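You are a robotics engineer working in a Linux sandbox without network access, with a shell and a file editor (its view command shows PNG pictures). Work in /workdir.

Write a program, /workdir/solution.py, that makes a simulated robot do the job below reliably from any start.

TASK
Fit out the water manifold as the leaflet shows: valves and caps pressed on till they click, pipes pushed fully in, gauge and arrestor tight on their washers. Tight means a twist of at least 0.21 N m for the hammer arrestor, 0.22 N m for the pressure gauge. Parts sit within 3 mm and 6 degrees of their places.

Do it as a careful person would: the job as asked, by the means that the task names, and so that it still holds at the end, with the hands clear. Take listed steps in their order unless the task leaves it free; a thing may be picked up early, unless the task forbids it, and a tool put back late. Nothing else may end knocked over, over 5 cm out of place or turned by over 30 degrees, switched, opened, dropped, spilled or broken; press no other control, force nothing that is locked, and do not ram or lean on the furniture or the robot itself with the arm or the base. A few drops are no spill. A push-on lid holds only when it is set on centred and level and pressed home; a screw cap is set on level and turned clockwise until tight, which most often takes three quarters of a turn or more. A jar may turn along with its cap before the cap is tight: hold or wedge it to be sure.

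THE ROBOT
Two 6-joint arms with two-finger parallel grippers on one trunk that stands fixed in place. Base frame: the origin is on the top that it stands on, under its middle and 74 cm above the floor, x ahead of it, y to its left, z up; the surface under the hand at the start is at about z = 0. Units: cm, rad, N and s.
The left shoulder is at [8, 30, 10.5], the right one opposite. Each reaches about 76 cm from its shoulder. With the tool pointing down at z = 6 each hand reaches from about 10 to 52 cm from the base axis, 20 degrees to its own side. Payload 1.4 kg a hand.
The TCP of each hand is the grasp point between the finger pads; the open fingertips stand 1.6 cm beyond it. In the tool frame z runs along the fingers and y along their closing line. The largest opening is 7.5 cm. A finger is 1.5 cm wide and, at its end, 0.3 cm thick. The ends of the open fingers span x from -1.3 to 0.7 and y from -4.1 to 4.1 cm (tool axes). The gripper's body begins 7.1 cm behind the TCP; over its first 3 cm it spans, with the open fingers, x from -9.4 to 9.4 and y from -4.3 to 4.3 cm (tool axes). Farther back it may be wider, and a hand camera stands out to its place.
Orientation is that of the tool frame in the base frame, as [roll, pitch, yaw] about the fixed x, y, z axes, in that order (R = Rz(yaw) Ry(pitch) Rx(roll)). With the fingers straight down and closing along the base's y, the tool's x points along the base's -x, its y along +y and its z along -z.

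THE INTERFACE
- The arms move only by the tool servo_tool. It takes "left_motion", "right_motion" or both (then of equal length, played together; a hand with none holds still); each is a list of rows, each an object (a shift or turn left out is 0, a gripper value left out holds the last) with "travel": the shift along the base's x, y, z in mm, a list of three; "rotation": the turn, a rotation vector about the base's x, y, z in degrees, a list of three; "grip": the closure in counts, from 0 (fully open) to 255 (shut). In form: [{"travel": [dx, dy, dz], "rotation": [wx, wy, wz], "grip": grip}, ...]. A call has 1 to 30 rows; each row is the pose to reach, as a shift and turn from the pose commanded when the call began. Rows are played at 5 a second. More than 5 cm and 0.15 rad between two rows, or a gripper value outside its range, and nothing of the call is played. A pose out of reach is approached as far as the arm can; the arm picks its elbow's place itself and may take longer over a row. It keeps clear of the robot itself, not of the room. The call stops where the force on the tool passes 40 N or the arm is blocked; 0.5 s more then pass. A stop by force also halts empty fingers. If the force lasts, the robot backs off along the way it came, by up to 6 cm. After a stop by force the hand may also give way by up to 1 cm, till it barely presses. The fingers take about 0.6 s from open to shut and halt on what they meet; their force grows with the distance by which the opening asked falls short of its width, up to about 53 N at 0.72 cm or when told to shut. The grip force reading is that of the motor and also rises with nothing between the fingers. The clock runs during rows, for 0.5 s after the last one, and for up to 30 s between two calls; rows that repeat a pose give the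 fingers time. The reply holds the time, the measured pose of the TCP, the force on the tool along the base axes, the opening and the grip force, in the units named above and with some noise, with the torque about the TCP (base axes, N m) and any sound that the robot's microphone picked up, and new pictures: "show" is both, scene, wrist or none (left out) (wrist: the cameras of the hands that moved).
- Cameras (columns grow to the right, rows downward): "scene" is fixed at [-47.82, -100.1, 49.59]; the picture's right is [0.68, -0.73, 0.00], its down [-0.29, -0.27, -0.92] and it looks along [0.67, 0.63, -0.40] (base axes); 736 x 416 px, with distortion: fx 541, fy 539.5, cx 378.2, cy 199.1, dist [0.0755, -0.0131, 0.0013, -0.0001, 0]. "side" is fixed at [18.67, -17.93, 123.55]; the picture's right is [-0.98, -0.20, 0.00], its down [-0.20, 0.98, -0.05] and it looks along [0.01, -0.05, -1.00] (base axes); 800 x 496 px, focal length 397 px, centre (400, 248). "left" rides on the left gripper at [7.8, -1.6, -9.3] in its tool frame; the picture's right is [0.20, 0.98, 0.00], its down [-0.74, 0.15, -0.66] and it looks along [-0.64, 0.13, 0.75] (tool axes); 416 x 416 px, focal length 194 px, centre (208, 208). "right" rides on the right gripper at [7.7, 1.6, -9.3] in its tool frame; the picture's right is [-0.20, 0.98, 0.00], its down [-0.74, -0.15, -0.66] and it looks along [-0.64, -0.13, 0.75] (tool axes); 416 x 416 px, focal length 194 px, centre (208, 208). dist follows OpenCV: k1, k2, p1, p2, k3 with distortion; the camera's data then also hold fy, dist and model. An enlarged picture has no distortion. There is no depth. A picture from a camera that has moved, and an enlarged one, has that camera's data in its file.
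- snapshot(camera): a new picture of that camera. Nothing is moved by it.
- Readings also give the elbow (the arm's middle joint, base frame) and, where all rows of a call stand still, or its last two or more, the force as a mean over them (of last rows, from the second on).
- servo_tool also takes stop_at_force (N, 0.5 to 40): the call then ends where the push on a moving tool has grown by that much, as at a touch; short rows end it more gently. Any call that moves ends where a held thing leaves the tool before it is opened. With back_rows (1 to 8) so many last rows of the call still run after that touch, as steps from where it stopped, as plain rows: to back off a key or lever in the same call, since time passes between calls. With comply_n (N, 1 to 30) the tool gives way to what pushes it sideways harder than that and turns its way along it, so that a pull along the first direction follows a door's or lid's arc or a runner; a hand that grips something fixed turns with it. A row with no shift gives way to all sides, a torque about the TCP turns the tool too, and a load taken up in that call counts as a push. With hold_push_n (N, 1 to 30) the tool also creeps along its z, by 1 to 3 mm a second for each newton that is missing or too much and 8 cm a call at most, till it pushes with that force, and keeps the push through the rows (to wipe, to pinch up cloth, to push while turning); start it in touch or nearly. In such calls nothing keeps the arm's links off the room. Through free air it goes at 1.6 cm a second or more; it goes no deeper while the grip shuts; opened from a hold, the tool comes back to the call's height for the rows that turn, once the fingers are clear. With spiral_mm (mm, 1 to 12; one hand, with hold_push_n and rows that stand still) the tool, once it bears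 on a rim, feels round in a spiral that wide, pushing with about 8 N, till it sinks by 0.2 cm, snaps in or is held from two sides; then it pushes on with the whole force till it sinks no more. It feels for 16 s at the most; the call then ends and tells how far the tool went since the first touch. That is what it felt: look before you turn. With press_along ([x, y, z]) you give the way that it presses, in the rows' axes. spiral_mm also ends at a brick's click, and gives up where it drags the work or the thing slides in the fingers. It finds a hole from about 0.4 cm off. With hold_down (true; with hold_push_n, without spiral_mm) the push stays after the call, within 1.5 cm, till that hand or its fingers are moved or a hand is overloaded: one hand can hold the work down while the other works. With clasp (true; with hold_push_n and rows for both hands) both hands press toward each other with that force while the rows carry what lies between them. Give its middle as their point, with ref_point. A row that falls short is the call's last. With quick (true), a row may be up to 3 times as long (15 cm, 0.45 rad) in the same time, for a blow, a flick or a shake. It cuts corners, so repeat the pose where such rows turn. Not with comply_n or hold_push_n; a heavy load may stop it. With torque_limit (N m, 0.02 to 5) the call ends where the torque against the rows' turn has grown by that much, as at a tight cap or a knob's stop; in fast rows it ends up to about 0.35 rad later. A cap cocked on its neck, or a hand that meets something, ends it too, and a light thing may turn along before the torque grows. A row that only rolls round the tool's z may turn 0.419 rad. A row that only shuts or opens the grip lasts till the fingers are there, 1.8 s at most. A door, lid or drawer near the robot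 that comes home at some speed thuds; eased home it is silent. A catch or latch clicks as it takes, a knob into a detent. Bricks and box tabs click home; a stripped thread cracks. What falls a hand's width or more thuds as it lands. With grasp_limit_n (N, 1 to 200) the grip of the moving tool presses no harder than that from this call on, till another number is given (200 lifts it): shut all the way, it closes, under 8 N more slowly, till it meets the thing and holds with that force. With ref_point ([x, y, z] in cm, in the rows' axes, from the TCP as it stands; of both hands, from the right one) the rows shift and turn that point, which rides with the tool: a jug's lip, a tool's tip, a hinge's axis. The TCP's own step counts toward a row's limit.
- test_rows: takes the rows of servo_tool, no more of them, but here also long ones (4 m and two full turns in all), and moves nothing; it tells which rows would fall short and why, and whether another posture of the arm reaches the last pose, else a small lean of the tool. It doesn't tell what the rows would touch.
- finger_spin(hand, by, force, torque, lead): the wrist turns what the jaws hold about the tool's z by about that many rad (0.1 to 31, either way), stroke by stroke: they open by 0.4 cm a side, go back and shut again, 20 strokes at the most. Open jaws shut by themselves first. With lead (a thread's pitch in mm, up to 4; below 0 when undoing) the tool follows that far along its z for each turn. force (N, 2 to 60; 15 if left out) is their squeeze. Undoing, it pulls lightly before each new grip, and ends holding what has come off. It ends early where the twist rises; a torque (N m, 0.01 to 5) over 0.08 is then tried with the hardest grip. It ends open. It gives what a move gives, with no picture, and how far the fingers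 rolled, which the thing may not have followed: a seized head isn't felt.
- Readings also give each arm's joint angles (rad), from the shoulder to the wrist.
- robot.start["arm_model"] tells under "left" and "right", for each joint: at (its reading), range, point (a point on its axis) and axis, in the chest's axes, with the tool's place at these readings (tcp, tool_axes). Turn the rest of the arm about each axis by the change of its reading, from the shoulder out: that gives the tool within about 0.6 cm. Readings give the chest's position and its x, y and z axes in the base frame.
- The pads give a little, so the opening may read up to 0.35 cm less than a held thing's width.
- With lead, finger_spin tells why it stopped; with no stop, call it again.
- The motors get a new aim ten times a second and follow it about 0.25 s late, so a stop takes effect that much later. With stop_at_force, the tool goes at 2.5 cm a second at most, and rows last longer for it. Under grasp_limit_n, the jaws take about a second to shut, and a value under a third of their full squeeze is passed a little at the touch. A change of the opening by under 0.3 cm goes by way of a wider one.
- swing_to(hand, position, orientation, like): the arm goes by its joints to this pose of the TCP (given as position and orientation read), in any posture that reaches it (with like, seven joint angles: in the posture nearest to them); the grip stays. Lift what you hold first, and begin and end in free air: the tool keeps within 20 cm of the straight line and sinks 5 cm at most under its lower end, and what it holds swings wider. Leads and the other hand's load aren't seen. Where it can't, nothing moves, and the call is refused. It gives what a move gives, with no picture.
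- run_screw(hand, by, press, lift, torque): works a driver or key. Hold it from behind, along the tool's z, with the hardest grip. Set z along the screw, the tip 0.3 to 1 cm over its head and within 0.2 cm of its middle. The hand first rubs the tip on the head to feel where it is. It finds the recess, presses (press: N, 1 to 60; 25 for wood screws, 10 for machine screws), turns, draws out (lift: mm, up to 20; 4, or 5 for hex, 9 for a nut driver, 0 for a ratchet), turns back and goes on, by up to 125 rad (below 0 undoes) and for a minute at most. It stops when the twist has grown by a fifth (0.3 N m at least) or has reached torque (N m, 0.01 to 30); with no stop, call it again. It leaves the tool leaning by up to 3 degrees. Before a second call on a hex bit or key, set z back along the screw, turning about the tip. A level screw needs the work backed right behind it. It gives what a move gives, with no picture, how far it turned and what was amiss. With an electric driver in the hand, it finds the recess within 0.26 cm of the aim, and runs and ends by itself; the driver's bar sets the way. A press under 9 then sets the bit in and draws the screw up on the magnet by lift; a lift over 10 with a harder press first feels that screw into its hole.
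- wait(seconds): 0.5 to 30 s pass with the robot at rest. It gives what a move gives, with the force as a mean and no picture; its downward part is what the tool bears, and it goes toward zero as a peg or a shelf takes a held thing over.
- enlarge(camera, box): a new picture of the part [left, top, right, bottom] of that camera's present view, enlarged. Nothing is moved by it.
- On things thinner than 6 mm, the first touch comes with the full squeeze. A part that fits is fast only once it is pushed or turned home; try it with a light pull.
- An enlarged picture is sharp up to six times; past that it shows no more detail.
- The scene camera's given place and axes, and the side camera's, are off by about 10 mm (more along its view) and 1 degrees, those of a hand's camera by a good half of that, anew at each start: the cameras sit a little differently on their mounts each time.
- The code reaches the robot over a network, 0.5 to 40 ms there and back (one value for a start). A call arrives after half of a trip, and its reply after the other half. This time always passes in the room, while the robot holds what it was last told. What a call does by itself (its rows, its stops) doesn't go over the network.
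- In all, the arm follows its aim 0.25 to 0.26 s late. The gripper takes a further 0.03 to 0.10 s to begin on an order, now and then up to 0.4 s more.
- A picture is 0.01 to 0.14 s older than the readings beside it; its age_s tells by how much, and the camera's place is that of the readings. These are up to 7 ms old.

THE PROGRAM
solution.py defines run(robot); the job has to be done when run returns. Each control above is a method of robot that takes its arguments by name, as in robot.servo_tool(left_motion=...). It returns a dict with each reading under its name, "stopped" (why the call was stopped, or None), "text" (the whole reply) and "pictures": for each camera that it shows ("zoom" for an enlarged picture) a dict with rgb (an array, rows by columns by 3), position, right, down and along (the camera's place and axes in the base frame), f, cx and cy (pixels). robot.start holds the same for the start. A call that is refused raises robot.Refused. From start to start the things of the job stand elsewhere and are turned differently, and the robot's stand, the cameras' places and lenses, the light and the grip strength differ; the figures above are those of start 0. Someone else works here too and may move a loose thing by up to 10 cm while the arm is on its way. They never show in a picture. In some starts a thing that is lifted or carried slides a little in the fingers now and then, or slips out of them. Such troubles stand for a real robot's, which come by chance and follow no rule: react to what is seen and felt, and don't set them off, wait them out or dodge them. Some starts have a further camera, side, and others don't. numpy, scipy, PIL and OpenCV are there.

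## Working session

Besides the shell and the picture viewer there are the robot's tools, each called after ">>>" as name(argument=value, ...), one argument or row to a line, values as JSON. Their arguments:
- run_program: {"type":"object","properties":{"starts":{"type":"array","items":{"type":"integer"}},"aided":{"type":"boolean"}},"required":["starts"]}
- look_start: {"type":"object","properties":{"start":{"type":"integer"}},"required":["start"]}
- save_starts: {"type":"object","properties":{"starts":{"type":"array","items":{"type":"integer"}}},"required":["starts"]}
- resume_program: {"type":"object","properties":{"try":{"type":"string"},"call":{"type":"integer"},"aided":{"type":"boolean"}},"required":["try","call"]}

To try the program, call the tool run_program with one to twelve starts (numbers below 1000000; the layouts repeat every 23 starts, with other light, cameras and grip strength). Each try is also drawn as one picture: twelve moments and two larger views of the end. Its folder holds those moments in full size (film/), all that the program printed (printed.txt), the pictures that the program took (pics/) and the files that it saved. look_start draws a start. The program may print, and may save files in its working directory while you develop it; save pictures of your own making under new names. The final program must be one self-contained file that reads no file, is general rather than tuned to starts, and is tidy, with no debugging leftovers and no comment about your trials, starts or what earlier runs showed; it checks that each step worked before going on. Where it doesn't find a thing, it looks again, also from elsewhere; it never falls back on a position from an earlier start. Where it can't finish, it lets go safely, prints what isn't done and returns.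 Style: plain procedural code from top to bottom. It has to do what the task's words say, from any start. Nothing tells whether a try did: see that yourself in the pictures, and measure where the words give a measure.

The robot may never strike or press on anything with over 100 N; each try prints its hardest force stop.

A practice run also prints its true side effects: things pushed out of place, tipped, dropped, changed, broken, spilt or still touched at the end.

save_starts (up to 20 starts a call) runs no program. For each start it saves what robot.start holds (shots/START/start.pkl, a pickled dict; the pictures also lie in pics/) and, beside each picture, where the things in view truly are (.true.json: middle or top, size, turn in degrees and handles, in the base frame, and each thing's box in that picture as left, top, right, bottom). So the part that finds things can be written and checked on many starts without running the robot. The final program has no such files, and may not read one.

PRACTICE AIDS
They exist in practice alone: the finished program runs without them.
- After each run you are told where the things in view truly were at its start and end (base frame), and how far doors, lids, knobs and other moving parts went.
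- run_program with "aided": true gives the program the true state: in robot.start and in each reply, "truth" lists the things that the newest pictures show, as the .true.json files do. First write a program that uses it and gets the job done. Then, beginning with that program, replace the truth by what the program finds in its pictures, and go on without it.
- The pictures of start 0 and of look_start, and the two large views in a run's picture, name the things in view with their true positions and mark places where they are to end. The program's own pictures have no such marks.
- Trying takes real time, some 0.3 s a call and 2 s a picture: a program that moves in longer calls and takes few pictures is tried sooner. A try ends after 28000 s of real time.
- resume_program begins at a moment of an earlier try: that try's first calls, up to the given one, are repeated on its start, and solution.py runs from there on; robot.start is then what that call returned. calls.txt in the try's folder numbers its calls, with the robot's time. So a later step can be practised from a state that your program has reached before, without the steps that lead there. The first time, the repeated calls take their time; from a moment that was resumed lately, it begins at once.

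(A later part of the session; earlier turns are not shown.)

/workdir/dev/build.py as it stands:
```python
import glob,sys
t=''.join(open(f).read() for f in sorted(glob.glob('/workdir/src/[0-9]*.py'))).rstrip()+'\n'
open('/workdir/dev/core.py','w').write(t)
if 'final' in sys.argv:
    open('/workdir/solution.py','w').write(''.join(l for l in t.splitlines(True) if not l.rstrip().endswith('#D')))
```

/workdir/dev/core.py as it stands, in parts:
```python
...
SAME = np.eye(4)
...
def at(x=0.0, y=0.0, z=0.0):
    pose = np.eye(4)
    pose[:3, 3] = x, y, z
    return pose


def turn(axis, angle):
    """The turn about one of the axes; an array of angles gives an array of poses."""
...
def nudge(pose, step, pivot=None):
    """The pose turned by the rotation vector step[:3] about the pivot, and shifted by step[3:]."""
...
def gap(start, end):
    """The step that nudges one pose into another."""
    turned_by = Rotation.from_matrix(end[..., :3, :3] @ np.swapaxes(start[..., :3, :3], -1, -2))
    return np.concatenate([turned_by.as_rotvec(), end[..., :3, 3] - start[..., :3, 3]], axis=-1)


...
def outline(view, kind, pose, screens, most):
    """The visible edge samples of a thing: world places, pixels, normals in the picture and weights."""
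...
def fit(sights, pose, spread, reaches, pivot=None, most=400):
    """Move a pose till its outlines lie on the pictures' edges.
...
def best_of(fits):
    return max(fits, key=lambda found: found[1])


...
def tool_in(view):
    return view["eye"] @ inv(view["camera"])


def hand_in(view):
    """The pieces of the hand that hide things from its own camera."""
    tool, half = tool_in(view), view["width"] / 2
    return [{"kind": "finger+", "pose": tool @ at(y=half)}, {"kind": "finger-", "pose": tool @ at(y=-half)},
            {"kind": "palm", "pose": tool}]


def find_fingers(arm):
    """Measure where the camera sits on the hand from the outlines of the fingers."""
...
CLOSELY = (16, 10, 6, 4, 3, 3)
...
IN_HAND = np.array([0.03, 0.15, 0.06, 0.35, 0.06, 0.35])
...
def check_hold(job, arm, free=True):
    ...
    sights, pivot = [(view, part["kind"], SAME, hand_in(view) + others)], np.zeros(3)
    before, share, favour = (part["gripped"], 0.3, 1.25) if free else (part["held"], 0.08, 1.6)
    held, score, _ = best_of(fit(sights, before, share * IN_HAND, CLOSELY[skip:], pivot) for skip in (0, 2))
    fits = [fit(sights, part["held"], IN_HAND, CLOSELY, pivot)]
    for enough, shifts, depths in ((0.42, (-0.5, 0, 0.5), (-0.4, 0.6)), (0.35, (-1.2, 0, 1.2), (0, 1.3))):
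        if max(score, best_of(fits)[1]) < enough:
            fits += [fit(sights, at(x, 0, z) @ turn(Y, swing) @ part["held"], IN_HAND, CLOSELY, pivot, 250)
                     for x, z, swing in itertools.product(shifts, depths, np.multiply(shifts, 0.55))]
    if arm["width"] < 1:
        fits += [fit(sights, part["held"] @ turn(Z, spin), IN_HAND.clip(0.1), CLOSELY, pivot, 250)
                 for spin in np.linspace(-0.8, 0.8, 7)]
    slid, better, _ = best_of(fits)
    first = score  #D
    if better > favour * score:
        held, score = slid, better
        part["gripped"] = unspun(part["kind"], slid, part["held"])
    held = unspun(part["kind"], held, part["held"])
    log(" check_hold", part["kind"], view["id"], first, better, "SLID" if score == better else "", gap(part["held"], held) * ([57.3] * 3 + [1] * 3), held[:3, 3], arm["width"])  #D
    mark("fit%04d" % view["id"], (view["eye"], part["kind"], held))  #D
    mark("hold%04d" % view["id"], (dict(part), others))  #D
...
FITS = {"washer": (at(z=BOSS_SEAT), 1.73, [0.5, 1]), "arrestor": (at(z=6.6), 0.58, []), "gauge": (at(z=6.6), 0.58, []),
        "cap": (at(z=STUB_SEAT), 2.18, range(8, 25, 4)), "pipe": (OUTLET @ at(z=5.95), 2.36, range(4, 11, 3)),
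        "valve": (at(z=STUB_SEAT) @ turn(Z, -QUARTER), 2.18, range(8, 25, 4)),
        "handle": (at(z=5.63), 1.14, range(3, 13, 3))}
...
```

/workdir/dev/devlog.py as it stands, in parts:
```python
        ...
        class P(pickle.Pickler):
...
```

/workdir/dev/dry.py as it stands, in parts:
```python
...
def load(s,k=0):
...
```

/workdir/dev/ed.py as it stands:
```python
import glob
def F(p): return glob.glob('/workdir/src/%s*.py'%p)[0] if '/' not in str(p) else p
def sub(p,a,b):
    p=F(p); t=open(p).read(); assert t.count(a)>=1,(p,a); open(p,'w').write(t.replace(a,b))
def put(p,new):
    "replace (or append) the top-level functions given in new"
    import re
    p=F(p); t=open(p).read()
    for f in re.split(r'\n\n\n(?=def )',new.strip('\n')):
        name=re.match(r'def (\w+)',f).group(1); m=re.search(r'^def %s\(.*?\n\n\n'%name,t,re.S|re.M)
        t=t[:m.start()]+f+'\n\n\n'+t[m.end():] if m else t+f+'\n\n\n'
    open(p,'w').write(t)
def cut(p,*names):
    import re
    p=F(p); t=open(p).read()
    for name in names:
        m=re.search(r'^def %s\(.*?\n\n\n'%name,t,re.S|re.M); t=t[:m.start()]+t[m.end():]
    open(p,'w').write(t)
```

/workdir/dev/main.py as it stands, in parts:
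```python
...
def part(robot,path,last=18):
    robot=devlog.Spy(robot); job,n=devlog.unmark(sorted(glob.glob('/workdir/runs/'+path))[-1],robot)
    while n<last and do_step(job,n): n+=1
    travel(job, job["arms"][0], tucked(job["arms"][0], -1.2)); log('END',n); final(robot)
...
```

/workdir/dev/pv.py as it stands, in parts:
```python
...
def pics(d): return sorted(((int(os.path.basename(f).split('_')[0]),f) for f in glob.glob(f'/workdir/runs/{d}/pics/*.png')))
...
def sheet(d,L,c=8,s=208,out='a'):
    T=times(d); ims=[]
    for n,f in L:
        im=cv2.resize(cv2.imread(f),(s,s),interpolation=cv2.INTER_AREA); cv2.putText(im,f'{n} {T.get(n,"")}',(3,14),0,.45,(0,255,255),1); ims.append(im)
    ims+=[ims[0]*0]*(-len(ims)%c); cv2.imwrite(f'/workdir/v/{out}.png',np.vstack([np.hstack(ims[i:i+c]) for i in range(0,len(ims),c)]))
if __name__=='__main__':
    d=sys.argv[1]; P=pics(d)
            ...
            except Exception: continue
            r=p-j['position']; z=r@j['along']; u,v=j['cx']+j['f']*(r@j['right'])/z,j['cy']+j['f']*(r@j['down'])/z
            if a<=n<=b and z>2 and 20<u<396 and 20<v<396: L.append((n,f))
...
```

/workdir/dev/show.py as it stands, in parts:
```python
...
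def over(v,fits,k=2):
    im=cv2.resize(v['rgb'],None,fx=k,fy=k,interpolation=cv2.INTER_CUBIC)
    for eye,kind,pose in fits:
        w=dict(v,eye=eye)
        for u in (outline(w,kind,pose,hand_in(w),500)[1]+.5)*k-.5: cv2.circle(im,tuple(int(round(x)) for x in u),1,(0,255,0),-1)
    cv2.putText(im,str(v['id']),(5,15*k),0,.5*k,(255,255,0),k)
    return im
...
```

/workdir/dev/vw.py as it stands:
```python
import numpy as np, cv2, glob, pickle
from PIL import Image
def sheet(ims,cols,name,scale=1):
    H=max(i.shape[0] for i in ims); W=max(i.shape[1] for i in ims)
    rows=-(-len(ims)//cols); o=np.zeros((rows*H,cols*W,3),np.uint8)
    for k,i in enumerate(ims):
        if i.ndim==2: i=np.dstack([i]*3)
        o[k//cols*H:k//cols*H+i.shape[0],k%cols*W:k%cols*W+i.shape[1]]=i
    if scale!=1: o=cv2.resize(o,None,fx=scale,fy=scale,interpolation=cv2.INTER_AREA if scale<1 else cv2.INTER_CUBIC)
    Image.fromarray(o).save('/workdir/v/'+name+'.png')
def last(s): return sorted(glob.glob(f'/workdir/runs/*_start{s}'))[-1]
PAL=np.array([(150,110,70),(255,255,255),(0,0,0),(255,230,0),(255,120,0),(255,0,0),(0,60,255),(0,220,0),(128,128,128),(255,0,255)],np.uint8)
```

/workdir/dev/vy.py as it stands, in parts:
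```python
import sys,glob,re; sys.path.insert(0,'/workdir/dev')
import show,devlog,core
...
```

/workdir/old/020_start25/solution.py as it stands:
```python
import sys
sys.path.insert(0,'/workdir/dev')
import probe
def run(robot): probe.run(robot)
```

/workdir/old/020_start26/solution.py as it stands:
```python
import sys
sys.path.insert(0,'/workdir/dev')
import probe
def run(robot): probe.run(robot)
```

View /workdir/v/a.png

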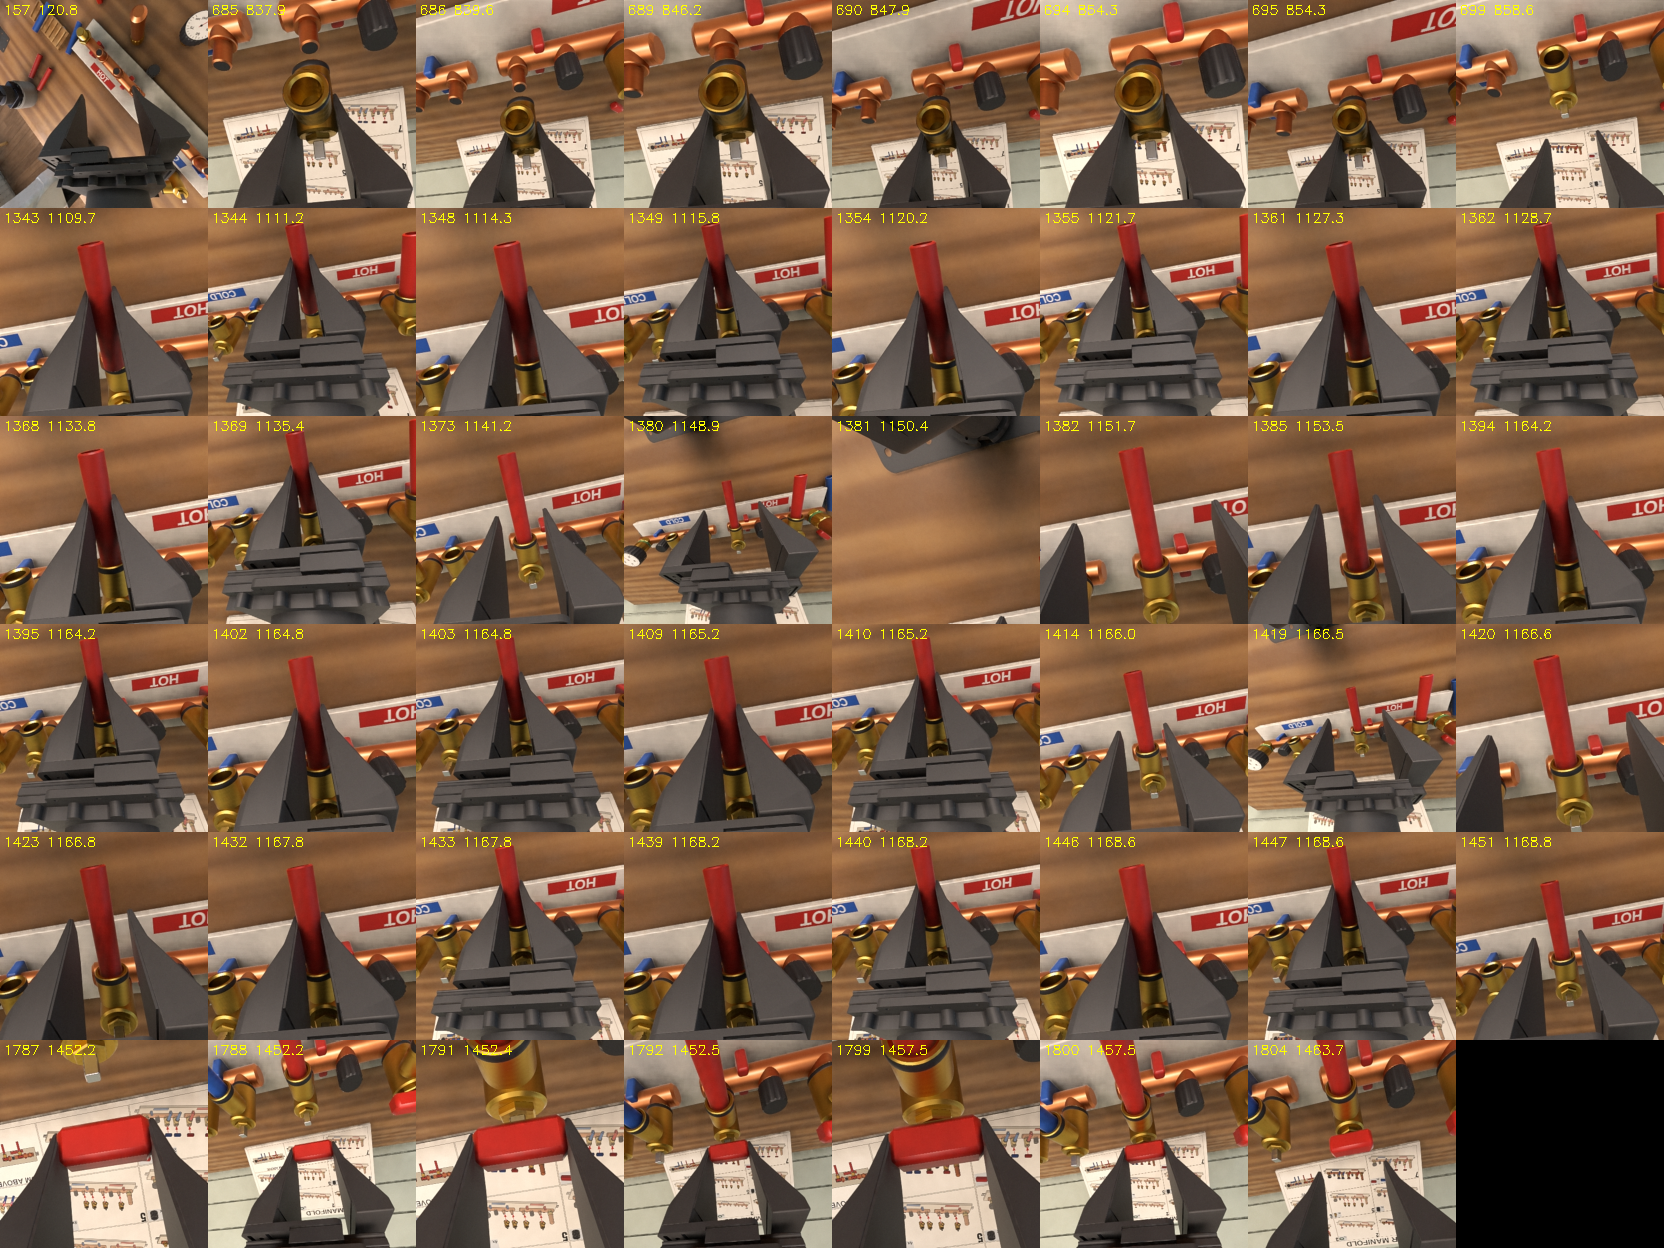

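View /workdir/v/b.png

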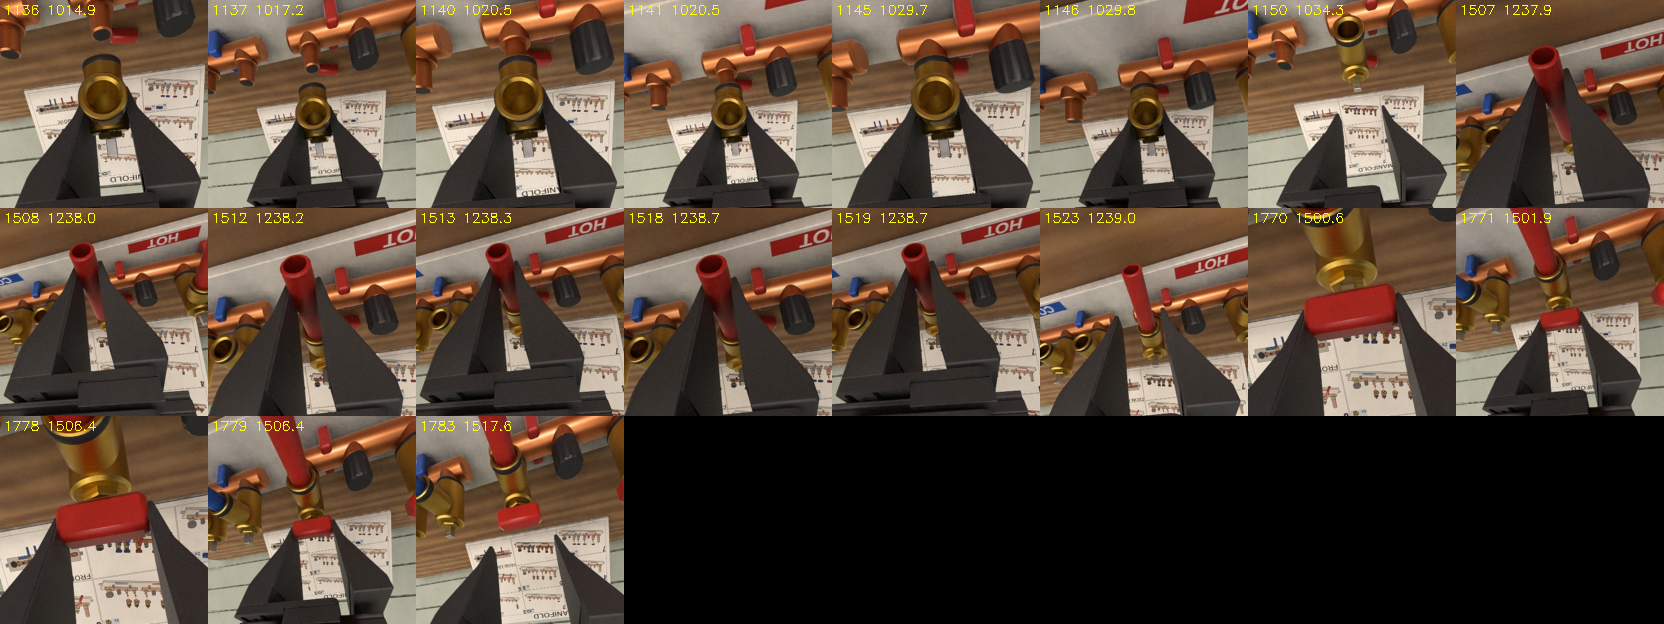

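```bash
cd /workdir; for f in $(grep -lE "IN PLACE pipe.* -(1\.45|0\.39|0\.31|0\.25|0\.24) +[-0-9.]+ +[-0-9.]+ *\]" runs/03[01]_*/log.txt runs/02[5-9]_*/log.txt); do echo $f; grep -E "IN PLACE pipe" $f | cut -c1-120; done; grep -h "IN PLACE valve" runs/03[015]_*/log.txt | sed -E 's/[][]/ /g' | awk '{print $12}' | sort -n | sed -n '1,5p;$p' | tr '\n' ' '
```

```text
runs/030_start46/log.txt
2015  966.0  IN PLACE pipe 226 0.289 0.289 0.744 [ 0.    0.02 -0.21 -0.09  0.02 -0.01]
3580 1192.3  IN PLACE pipe 265 0.056 0.17 0.53 [ 0.    0.03  0.07 -1.45  0.05 -0.02]
runs/025_start26/log.txt
1147  919.5  IN PLACE pipe 244 0.424 0.424 0.767 [-0.   -0.22 -0.23 -0.12  0.02 -0.02]
1240  983.6  IN PLACE pipe 259 0.474 0.474 0.677 [-0.   -0.28 -0.32 -0.05  0.04 -0.02]
1372 1046.3  IN PLACE pipe 276 0.484 0.484 0.751 [-0.   -0.42  0.22 -0.07 -0.02 -0.02]
1513 1104.8  IN PLACE pipe 291 0.503 0.503 0.809 [ 0.   -0.53 -0.16 -0.25  0.03 -0.03]
1551 1131.2  IN PLACE pipe 297 0.495 0.495 0.806 [ 0.   -0.53 -0.14 -0.24  0.03 -0.03]
1588 1156.5  IN PLACE pipe 303 0.536 0.536 0.771 [ 0.   -0.53 -0.55 -0.18  0.06 -0.03]
runs/025_start28/log.txt
 983  887.8  IN PLACE pipe 240 0.375 0.375 0.749 [-0.   -0.37 -0.4  -0.12  0.04 -0.02]
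1088  954.5  IN PLACE pipe 258 0.393 0.393 0.678 [-0.   -0.24 -0.07 -0.39  0.04 -0.03]
1132  999.8  IN PLACE pipe 270 0.369 0.369 0.67 [-0.   -0.32 -0.08 -0.31  0.04 -0.03]
1158 1025.7  IN PLACE pipe 277 0.388 0.388 0.682 [-0.   -0.16  0.09 -0.24  0.02 -0.02]
-1.89 -0.64 -0.63 -0.44 -0.41 0.54 
```

```bash
cd /workdir && cat > dev/pf.py <<'E'
import sys; sys.path.insert(0,'/workdir/dev')
import pv,json,show
from core import *
from vw import sheet
def view(d,n,M=at(30,-30),width=2.7):
    f=dict(pv.pics(d))[n]; j=json.load(open(f[:-3]+'json')); eye=at(*j['position']); eye[:3,:3]=Rotation.from_matrix(np.c_[j['right'],j['down'],j['along']]).as_matrix()
    cam=at(7.7,1.6,-9.3); cam[:3,:3]=Rotation.from_matrix(np.array([[-.2,.98,0],[-.74,-.15,-.66],[-.64,-.13,.75]]).T).as_matrix()
    return dict(rgb=cv2.imread(f)[:,:,::-1].copy(),f=j['f'],centre=np.array([j['cx'],j['cy']])-.5,eye=inv(M)@eye,camera=cam,width=width,id=n)
def fix(v):
    s=[(v,'manifold',SAME,hand_in(v))]; pv_=outline(v,'manifold',SAME,hand_in(v),400)[0].mean(0); e=v['eye'][:3,3]
    r=best_of(fit(s,nudge(SAME,np.r_[a,b,c,0,0,0],e),np.repeat([.05,1.5],3),(20,16,12,8,8,5,3),pv_,300) for a in(-.05,0,.05) for b in (-.05,0,.05) for c in (-.05,0,.05))
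    r=fit(s,r[0],np.repeat([.05,1.5],3),(8,5,3,3),pv_,700); v['eye']=inv(r[0])@v['eye']; return r[1]
if __name__=='__main__':
    ims=[]
    for d,n in (('036_start234',1137),('036_start234',1141),('036_start234',1146),('036_start245',690)):
        w=view(d,n); print(n,fix(w)); v=view(d,n-1); v['eye']=w['eye']; t=tool_in(v)[:3,3]
        R=[]
        for yaw in (-8,-4,0,4):
            r=best_of(fit([(v,'valve',SAME,hand_in(v))],at(x,3.9,t[2]-z)@turn(Z,np.radians(yaw-90)),np.array([.03,.1,.06,.4,.4,.4]),CLOSELY,t) for z in (3.2,3.7,4.2) for x in (-.3,.3))
            R.append(r); print('  ',yaw,round(r[1],3),np.degrees(gap(FITS['valve'][0],r[0])[:3]),r[0][:3,3])
        ims.append(show.over(v,[(v['eye'],'valve',best_of(R)[0])]))
    sheet(ims,2,'a',.8)
E
timeout 280 python dev/pf.py
```

```text
1137 0.39882970591357747
   -8 0.486 [-0.1  -0.66 -6.4 ] [-0.05  3.58 10.02]
   -4 0.486 [-0.14 -0.65 -6.35] [-0.05  3.58 10.02]
   0 0.487 [-0.15 -0.67 -6.31] [-0.05  3.58 10.02]
   4 0.364 [-0.25  1.69 -3.6 ] [0.07 3.56 9.91]
1141 0.3051367923177873
   -8 0.509 [ 1.27 -0.37 -4.29] [-0.04  3.86  7.01]
   -4 0.506 [ 1.19 -0.36 -4.19] [-0.04  3.86  7.01]
   0 0.501 [ 1.13 -0.35 -4.13] [-0.03  3.86  7.01]
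   4 0.374 [ 0.68  2.23 -1.41] [0.1  3.84 6.87]
1146 0.31426407270327633
   -8 0.492 [ 0.07 -0.56 -5.05] [0.07 3.92 5.41]
   -4 0.489 [ 0.03 -0.57 -4.98] [0.07 3.92 5.41]
   0 0.486 [-0.05 -0.57 -4.88] [0.07 3.92 5.41]
   4 0.372 [-0.56  1.82 -2.01] [0.25 3.88 5.25]
690 0.3800226403898825
   -8 0.42 [ 0.15 -0.72 -1.38] [0.02 3.9  7.03]
   -4 0.519 [ 0.07 -0.76  0.04] [-0.02  3.91  7.06]
   0 0.516 [ 0.08 -0.72  0.07] [-0.01  3.91  7.05]
   4 0.515 [ 0.08 -0.7   0.1 ] [-0.01  3.91  7.05]
```

View /workdir/v/a.png

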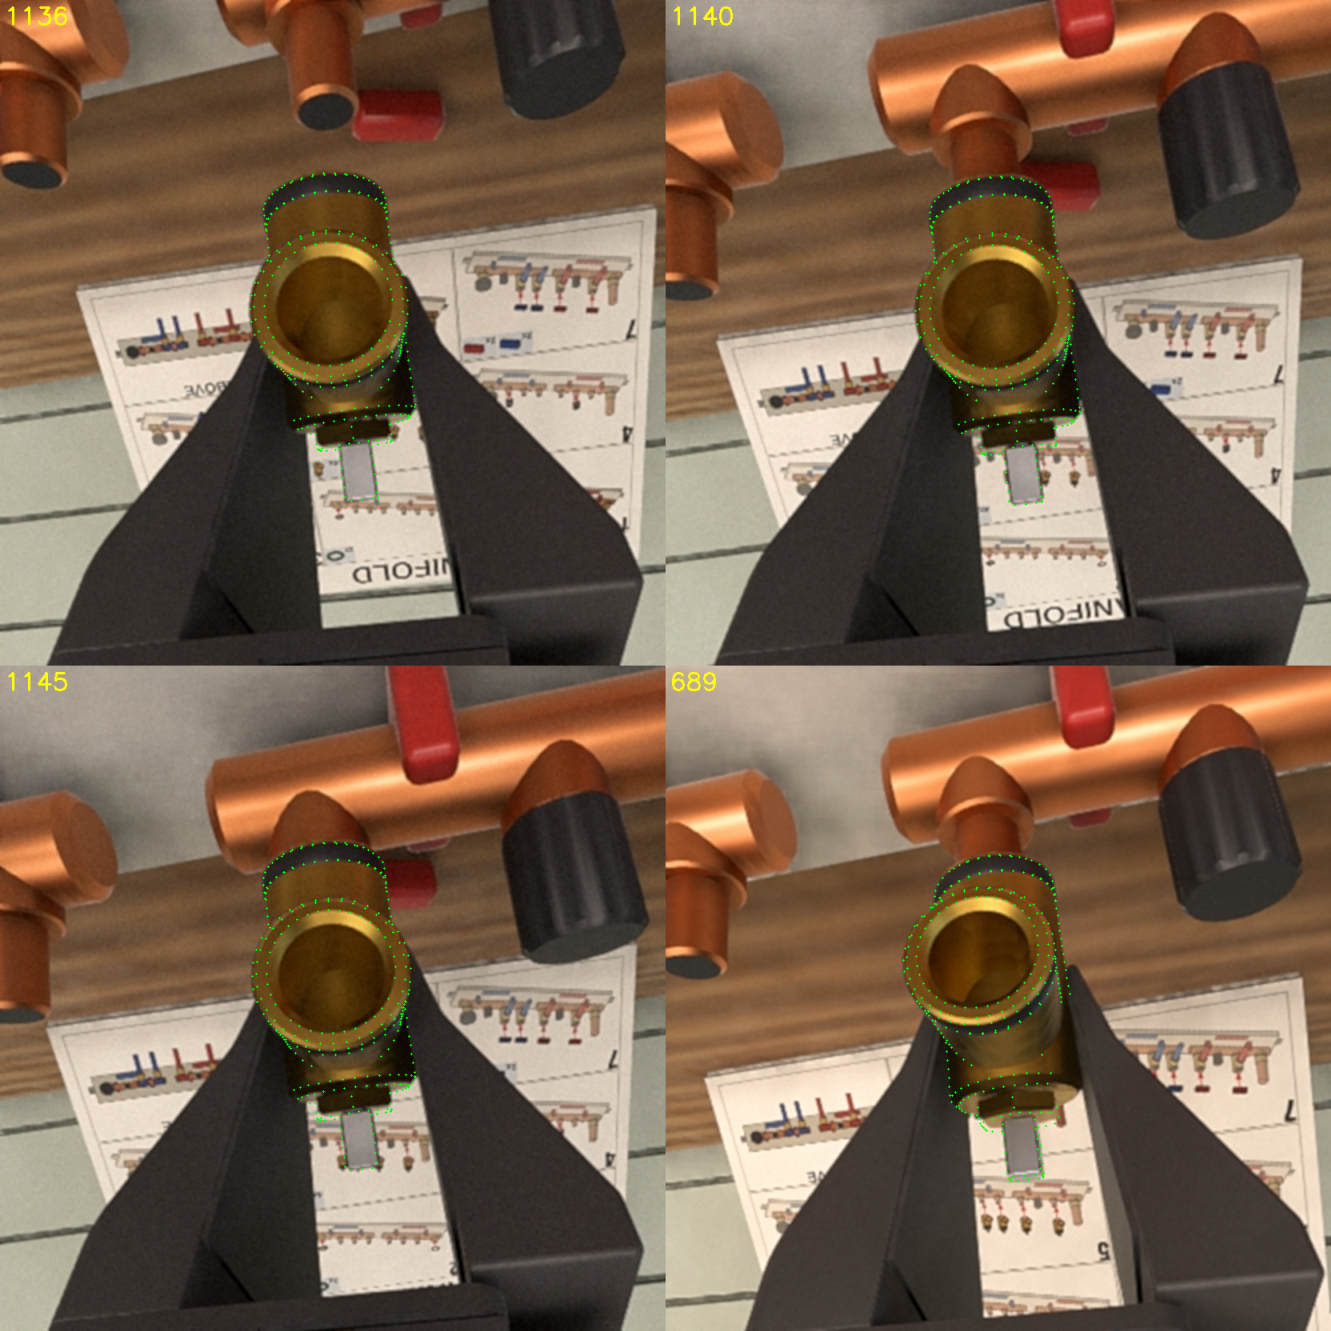

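```bash
cd /workdir && cat > /tmp/g.py <<'E'
import sys; sys.path.insert(0,'/workdir/dev')
from pf import *
import core
d='036_start234'; P=[n for n,f in pv.pics(d)]; print(P[:12],[n for n in P if 1100<n<1152])
Z3=[n for n,f in pv.pics(d) if 'zoom' in f][:3]; it=iter(zip(Z3,(1.5,4,7)))
core.set_jaws=lambda a,w:0; core.tool_now=lambda a:SAME
def ph(a,*k):
    n,w=next(it); return view(d,n,width=w)
core.photograph=ph
arm=dict(camera=view(d,Z3[0])['camera']); print(find_fingers(arm)); cam=arm['camera']
for n in (1137,1141,1146):
    w=view(d,n); w['camera']=cam; print(n,fix(w)); v=view(d,n-1); v['eye']=w['eye']; v['camera']=cam; T=tool_in(v); t=T[:3,3]
    r=best_of(fit([(v,'valve',SAME,hand_in(v))],at(x,3.9,t[2]-z)@turn(Z,np.radians(-94)),np.array([.03,.1,.06,.4,.4,.4]),CLOSELY,t) for z in (3.2,3.7,4.2) for x in (-.3,.3))
    held=inv(T)@r[0]; print(' tool y axis',np.degrees(T[:3,1]),'z',T[:3,2],'closing line in valve',np.degrees(held[1,:3]),held[:3,3],r[1])
    if n==1137:
        v['eye']=cam; S=[(v,'valve',SAME,hand_in(v))]
        for yaw in (2,4,6,8,12):
            b=held@turn(Z,np.radians(yaw))
            print('  start',yaw,[(round(float(f[1]),2),round(float(np.degrees(gap(SAME,inv(held)@f[0])[2])),1)) for f in (fit(S,b,.3*IN_HAND,CLOSELY,np.zeros(3)),fit(S,b,.3*IN_HAND,CLOSELY[2:],np.zeros(3)),fit(S,b,IN_HAND,CLOSELY,np.zeros(3)))])
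pv.sheet(d,[x for x in pv.pics(d) if 1090<x[0]<1138],6,277)
E
timeout 280 python /tmp/g.py
```

```text
[0, 0, 0, 0, 5, 7, 9, 14, 16, 19, 21, 24] [1103, 1104, 1107, 1108, 1112, 1117, 1118, 1121, 1124, 1136, 1137, 1140, 1141, 1145, 1146, 1150]
True
1137 0.39882970591357747
 tool y axis [-0.2  57.29 -0.27] z [ 0.64 -0.   -0.77] closing line in valve [-56.93  -6.48  -0.04] [ 2.1  -0.02  2.67] 0.49290555931396546
  start 2 [(0.46, 0.2), (0.46, 0.2), (0.49, 0.0)]
  start 4 [(0.36, 4.0), (0.36, 4.0), (0.49, 0.1)]
  start 6 [(0.31, 5.1), (0.3, 5.7), (0.33, 4.2)]
  start 8 [(0.28, 7.7), (0.28, 7.3), (0.36, 4.1)]
  start 12 [(0.25, 11.9), (0.25, 11.9), (0.31, 6.5)]
1141 0.3051367923177873
 tool y axis [-2.6  57.23  0.79] z [ 0.63  0.04 -0.78] closing line in valve [-56.9   -6.71  -0.28] [ 2.08 -0.02  2.66] 0.49706531483713773
1146 0.31426407270327633
 tool y axis [-2.32 57.25  0.08] z [ 0.63  0.03 -0.78] closing line in valve [-56.85  -7.15   0.26] [ 2.08 -0.04  2.66] 0.4776495952616172
```

View /workdir/v/a.png

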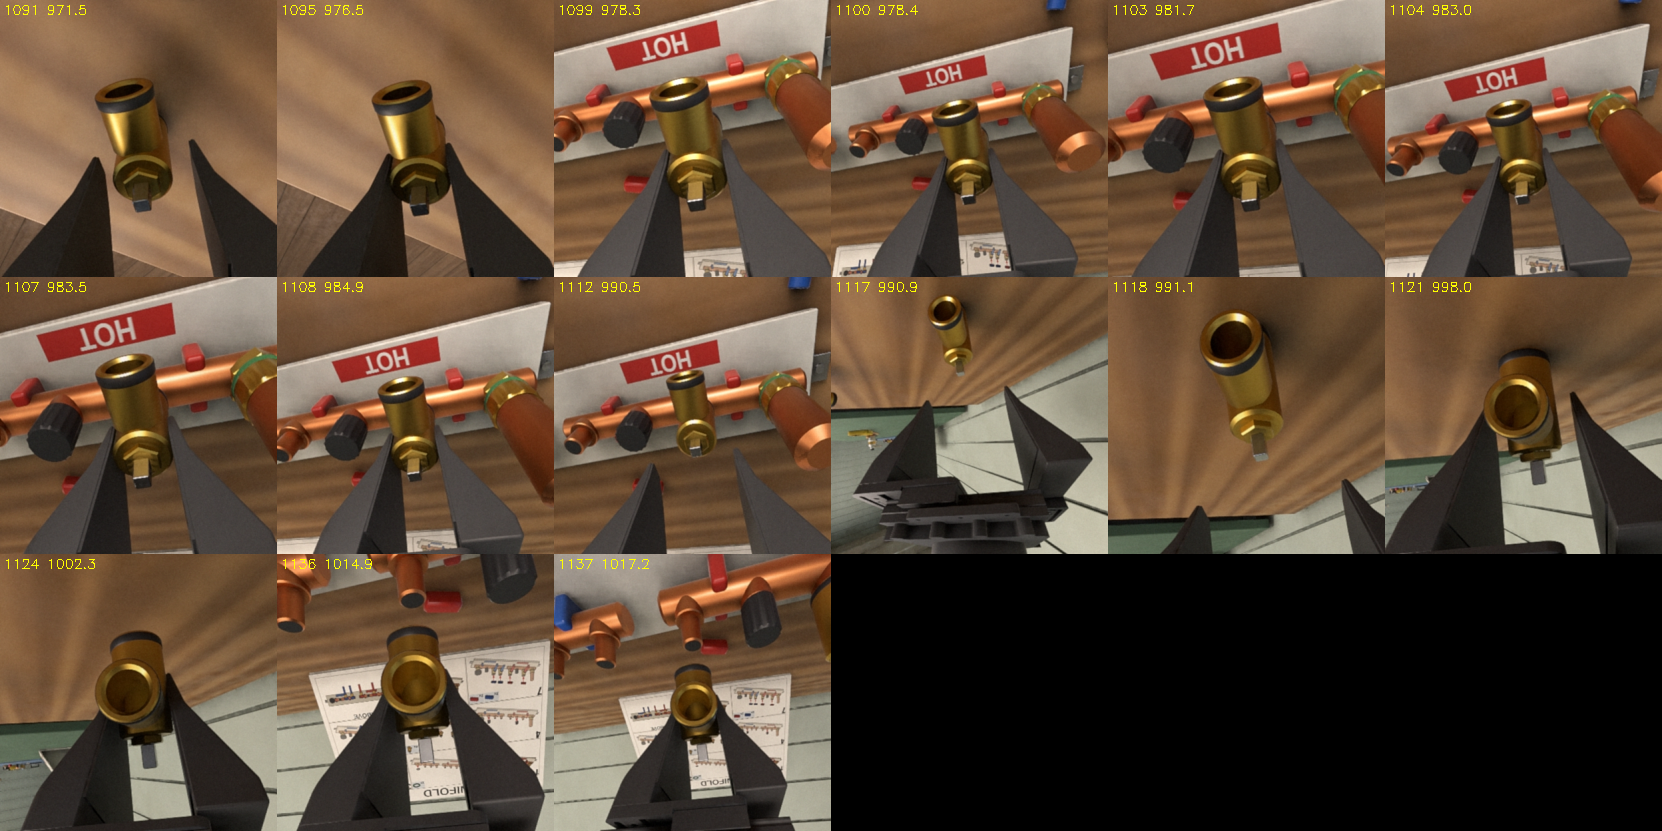

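```bash
cd /workdir && cat > /tmp/e.py <<'E'
import sys; sys.path.insert(0,'/workdir/dev')
from ed import *
sub(78,'''    if arm["width"] < 1:
        fits += [fit(sights, part["held"] @ turn(Z, spin), IN_HAND.clip(0.1), CLOSELY, pivot, 250)
                 for spin in np.linspace(-0.8, 0.8, 7)]
''','''    if part["kind"] == "valve":
        # A valve may roll between the fingers, the farther where they hold it by its thin stem.
        fits += [fit(sights, part["held"] @ turn(Z, spin), IN_HAND.clip(0.1), CLOSELY, pivot, 250)
                 for spin in np.linspace(-0.8, 0.8, 15) if abs(spin) < 0.4 or arm["width"] < 1]
''')
E
python /tmp/e.py; python dev/build.py; W=150 dev/lg 025_start28 1040 1160 | grep -E "push|SIGHT|IN PLACE|>>|check_hold" | head -70; echo; W=150 dev/lg 035_start121 1570 1725 | grep -E "push|SIGHT|IN PLACE|>>|check_hold"
```

```text
1046 904.8 check_hold pipe 247 0.688 0.724 [0.1 -1.45 -0.59 -0.03 0. 0.05] [0.02 -0. 0.84] 1.46
1052 912.7 check_hold pipe 248 0.658 0.684 [0.02 -0.17 -0.09 -0. 0.01 0.02] [0.02 0.01 0.86] 1.46
1053 912.7 SIGHT pipe [2.12 -0.44 2.36] [0.12 -3.33 0.23] drift [-0.07 -0.07 0.06] [2.17 0.49 3.09]
1054 914.7 >> servo_tool the right upper arm leant on something, up to 5 N
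1055 916.8 >> servo_tool the right upper arm leant on something, up to 5 N
1056 918.4 push 3 [-0.05 0.2 1.27] [0.32 -0.6 -0.33] [-2.5 0.2 0.5]
1057 918.4 check_hold pipe 250 0.635 0.688 [-0.03 -0.05 0.16 0. -0. -0.01] [0.02 0. 0.85] 1.46
1058 918.4 SIGHT pipe [-0.06 0.07 1.47] [0.32 -0.69 -0.47] drift [0.12 0.05 0.05] [-2.5 0.2 0.5]
1059 920.1 push 2.0 [-0.03 0.04 0.54] [0.13 -0.76 -0.1] [-3.6 0.1 0.2]
1060 921.7 push 2.0 [-0.06 0.06 0.43] [-0.08 1.03 -0.13] [-6.6 0.3 -1.2]
1061 923.2 push 4.0 [-0.08 0.11 0.34] [-0.05 1.37 0.04] [-6.1 -0.4 -1.]
1062 924.8 push 6.0 [-0.09 0.08 0.29] [-0.05 1.37 -0.13] [-10.3 -0.5 -0.5]
1063 926.3 push 8.0 [-0.09 0.14 0.24] [0.06 1.36 0.02] [-13.3 -0.7 -3.4]
1064 927.9 push 10.0 [-0.1 0.1 0.2] [0.1 1.24 -0.05] [-13.2 0.9 0.]
1066 929.2 check_hold pipe 252 0.637 0.696 [-0.03 -0.08 0.16 0. -0. -0.01] [0.03 -0. 0.84] 1.46
1067 929.2 SIGHT pipe [-0.04 0.05 0.37] [0.08 2.03 -0.28] drift [-0.08 0.06 0.07] [0.5 0.2 1.]
1068 931.0 push 2.4 [-0.07 0.08 0.16] [-0.03 1.53 -0.15] [-4.8 -0.6 -3.6]
1069 932.5 push 2.4 [-0.09 0.07 0.16] [0.09 1.52 -0.18] [-4.02 -0.16 -1.18]
1070 934.1 push 4.8 [-0.38 0.11 0.11] [0.02 1.41 -0.11] [-7.8 0.4 -4.3]
1071 935.6 push 7.2 [-0.07 -0.15 0.03] [-0.06 1.25 0.13] [-9.1 -2.9 -0.9]
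1072 937.2 push 9.6 [-0.11 0.35 -0.03] [-0.01 1.13 -0.11] [-9.9 2.2 -0.3]
1073 938.7 push 12.0 [0.19 0.12 -0.05] [0.31 0.99 -0.18] [-10.1 0.3 3.2]
1075 940.0 check_hold pipe 254 0.641 0.7 [-0.01 0.03 0.07 0. 0. -0.] [0.03 0. 0.83] 1.46
1076 940.0 SIGHT pipe [-0.04 0.04 0.35] [0.29 1.91 -0.23] drift [-0.04 0.11 0.07] [-0.3 -0.4 1.8]
1077 941.8 push 2.8 [-0.08 0.05 0.17] [0.12 1.41 -0.09] [-3.2 -1.4 0.3]
1078 943.3 push 5.6 [-0.57 0.07 0.09] [0.13 1.41 -0.2] [-12.8 -1.7 -5.7]
1079 944.9 push 8.4 [-0.08 -0.36 0.04] [-0.56 1.3 0.16] [-7.5 -2.4 0.]
1080 946.4 push 11.2 [-0.11 0.46 -0.02] [0.49 1.1 -0.46] [-10.6 3. -0.1]
1081 948.0 push 14.0 [0.37 0.14 -0.08] [0.57 0.8 -0.19] [-10.3 1.4 7.7]
1083 949.4 check_hold pipe 256 0.638 0.7 [0. 0.04 -0.02 -0. -0. 0.] [0.03 0. 0.84] 1.46
1084 949.4 SIGHT pipe [-0.05 0.04 0.33] [0.58 2.04 -0.28] drift [-0.07 0.1 0.05] [-1.5 0.3 0.]
1088 954.5 IN PLACE pipe 258 0.393 0.393 0.678 [-0. -0.24 -0.07 -0.39 0.04 -0.03]
1105 968.6 push 2.0 [-0.59 0.07 0.57] [-0.14 1.81 -0.5] [-5.9 -2.3 -5.4]
1106 970.2 push 4.0 [-0.61 0.06 0.45] [-0.1 1.58 -0.52] [-6.9 -1.8 -5.8]
1107 971.7 push 6.0 [-0.6 0.08 0.38] [-0.15 1.7 -0.39] [-8.3 -1.6 -5.9]
1108 973.3 push 8.0 [-0.58 0.1 0.31] [-0.11 1.58 -0.4] [-10.8 -0.8 -5.4]
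1109 974.8 push 10.0 [-0.59 0.13 0.26] [-0.11 1.59 -0.29] [-13.6 -1.7 -5.9]
1111 976.2 check_hold pipe 264 0.626 0.683 [0.24 -3.01 -1.18 -0.22 -0. -0.14] [-0.59 -0.01 0.76] 1.48
1112 976.2 SIGHT pipe [-0.3 0.08 0.22] [-0.17 -0.1 1.46] drift [-0.04 0.11 0.07] [-0.1 -0.3 -1.7]
1113 977.9 push 2.4 [-0.39 0.04 0.12] [-0.43 0.9 0.47] [-7. -2.6 -4.6]
1114 979.5 push 4.8 [-0.66 0.1 0.01] [-0.54 0.79 0.27] [-10.7 -3.5 -8.7]
1115 981.0 push 7.2 [-0.39 -0.18 -0.04] [-0.54 0.74 0.09] [-9.7 -1.8 -3.]
1116 982.6 push 9.6 [-0.44 0.34 -0.08] [-0.06 0.57 -0.26] [-11.3 2.5 -3.8]
1117 984.1 push 12.0 [-0.14 0.14 -0.14] [0.21 0.55 -0.09] [-12.6 -0.8 -0.7]
1119 985.5 check_hold pipe 266 0.631 0.708 [-0.01 0.09 0.04 0. 0. -0.] [-0.59 -0. 0.76] 1.48
1120 985.5 SIGHT pipe [-0.36 0.07 0.24] [0.11 1.66 -0.1] drift [-0.03 0.12 0.07] [-2.2 -0.9 0.4]
1121 987.2 push 2.8 [-0.39 0.08 0.06] [0.16 1.14 -0.12] [-6.7 -3. -4.]
1122 988.8 push 5.6 [-0.86 0.07 -0.02] [0.15 1.03 -0.13] [-11.7 -3.7 -8.7]
1123 990.3 push 8.4 [-0.38 -0.4 -0.08] [-0.65 0.83 -0.17] [-9.9 -5.1 -3.8]
1124 991.9 push 11.2 [-0.41 0.51 -0.14] [0.73 0.68 -0.5] [-11.1 2.4 -3.1]
1125 993.4 push 14.0 [0.06 0.14 -0.19] [0.7 0.57 -0.16] [-13.8 -0.5 1.9]
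1127 994.8 check_hold pipe 268 0.628 0.706 [0. 0.12 0. 0. -0. -0.] [-0.58 -0.01 0.76] 1.48
1128 994.8 SIGHT pipe [-0.38 0.06 0.21] [0.61 1.78 -0.42] drift [-0.04 0.04 0.08] [-0.8 -0.7 -0.8]
1132 999.8 IN PLACE pipe 270 0.369 0.369 0.67 [-0. -0.32 -0.08 -0.31 0.04 -0.03]
1147 1013.1 push 2.0 [-0.59 0.01 0.67] [0.11 1.44 -0.62] [-6. -1.3 -7.2]
1148 1014.6 push 4.0 [-0.62 0.06 0.54] [0.11 1.45 -0.51] [-7.5 -1.3 -4.6]
1149 1016.2 push 6.0 [-0.61 0.08 0.45] [0.02 1.74 -0.48] [-9.9 -2.3 -6.9]
1150 1017.7 push 8.0 [-0.62 0.07 0.38] [0.03 1.85 -0.48] [-12.1 -1.3 -6.5]
1151 1019.3 push 10.0 [-0.62 0.14 0.34] [0.02 1.8 -0.37] [-13.4 -1.1 -5.4]
1153 1020.6 check_hold pipe 275 0.632 0.683 [0.23 -3.32 -1.17 -0.36 -0. -0.18] [-0.63 -0.01 0.73] 1.48
1154 1020.6 SIGHT pipe [-0.26 0.07 0.15] [-0.1 -0.25 1.45] drift [-0.04 0.08 0.08] [0.1 0.5 -0.5]
1158 1025.7 IN PLACE pipe 277 0.388 0.388 0.682 [-0. -0.16 0.09 -0.24 0.02 -0.02]

1570 1276.2 IN PLACE pipe 335 0.47 0.47 0.705 [0. -0.78 -0.42 -0.03 0.02 -0.03]
1685 1309.0 check_hold pipe 341 0.553 0.578 [0. 0.12 -1.52 -0.08 0.04 -0.07] [-2.4 0.03 1.08] 1.48
1693 1316.0 check_hold pipe 342 0.501 0.526 [0. -0. 0.33 0.01 -0.02 -0.02] [-2.4 0.01 1.06] 1.44
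1694 1316.0 SIGHT pipe [1.64 0.07 3.12] [0.29 0.38 0.05] drift [0.05 0.01 0.02] [0.9 0.6 2.3]
1697 1321.3 push 2 [-0.03 0.04 1.84] [-0.72 4.64 -0.43] [-8.9 -2.2 1.1]
1698 1321.3 check_hold pipe 344 0.468 0.471 [-0. -0.12 -0.04 -0. 0. -0.01] [-2.4 0.01 1.05] 1.44
1699 1321.3 SIGHT pipe [-0.04 0.02 2.01] [-0.72 4.53 -0.39] drift [0.22 0.04 0.05] [-8.9 -2.2 1.1]
1700 1323.0 push 4.0 [-0.03 -0.01 1.92] [-0.83 4.75 -0.38] [-10.1 -1.4 1.5]
1701 1324.6 push 7.0 [0.04 -0.05 0.77] [-0.56 2.5 -0.33] [-10. 1.1 0.]
1702 1326.1 push 7.0 [0.05 -0.05 0.72] [-0.49 2.39 -0.34] [-10.85 0.33 -0.83]
1703 1327.6 push 10.0 [0.06 -0.11 0.55] [-0.26 1.78 -0.4] [-11.7 0.4 0.3]
1705 1329.0 check_hold pipe 346 0.487 0.499 [-0. -0.04 0.03 0. -0. -0.] [-2.39 0.01 1.05] 1.44
1706 1329.0 SIGHT pipe [0.04 0. 0.65] [-0.26 2.58 -0.66] drift [0.05 0.05 0.01] [0.7 0.3 1.3]
1707 1330.7 push 4.8 [0.09 -0.05 0.42] [-0.2 1.96 -0.54] [-6. 0.1 -0.6]
1708 1332.3 push 4.8 [0.1 -0.05 0.39] [-0.2 1.85 -0.54] [-6.78 -0.42 -1.71]
1709 1333.8 push 8.4 [-0. -0.09 0.29] [-0.25 1.68 -0.54] [-9.5 -0.2 -1.5]
1710 1335.3 push 12.0 [0.12 -0.2 0.09] [-0.36 1.28 -0.48] [-12.8 1.1 -0.2]
1712 1336.7 check_hold pipe 348 0.501 0.516 [-0. -0.1 0.06 0. -0. -0.01] [-2.39 0.01 1.04] 1.44
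1713 1336.7 SIGHT pipe [0.06 0.01 0.4] [-0.2 1.86 -0.72] drift [0.02 -0.02 0.04] [2.2 -1. -0.3]
1714 1338.5 push 5.6 [0.08 -0. 0.17] [0.03 1.19 -0.32] [-5.8 -0.5 0.3]
1715 1340.0 push 5.6 [0.09 -0. 0.14] [0.03 1.08 -0.32] [-5.4 0.23 0.85]
1716 1341.5 push 9.8 [-0.07 -0. -0.41] [0.05 0.01 -0.2] [-11.9 -0.5 -1.6]
1717 1343.1 push 9.8 [-0.07 -0. -0.41] [0.05 0.01 -0.2] [-12.03 -0.56 -1.56]
1718 1344.6 push 14.0 [0.13 -0.22 -0.48] [-0.05 -0.22 -0.43] [-13.3 0.7 -0.1]
1720 1346.0 check_hold pipe 350 0.514 0.52 [-0. -0.06 0.06 0. -0. -0.] [-2.39 0.01 1.04] 1.44
1721 1346.0 SIGHT pipe [0.07 0. -0.09] [0.21 0.75 -0.67] drift [0.02 0.01 0.04] [-3.3 0.7 -4.]
1725 1350.6 IN PLACE pipe 352 0.384 0.384 0.741 [-0. 0.04 -0.34 -0.01 0.02 -0.01]
```

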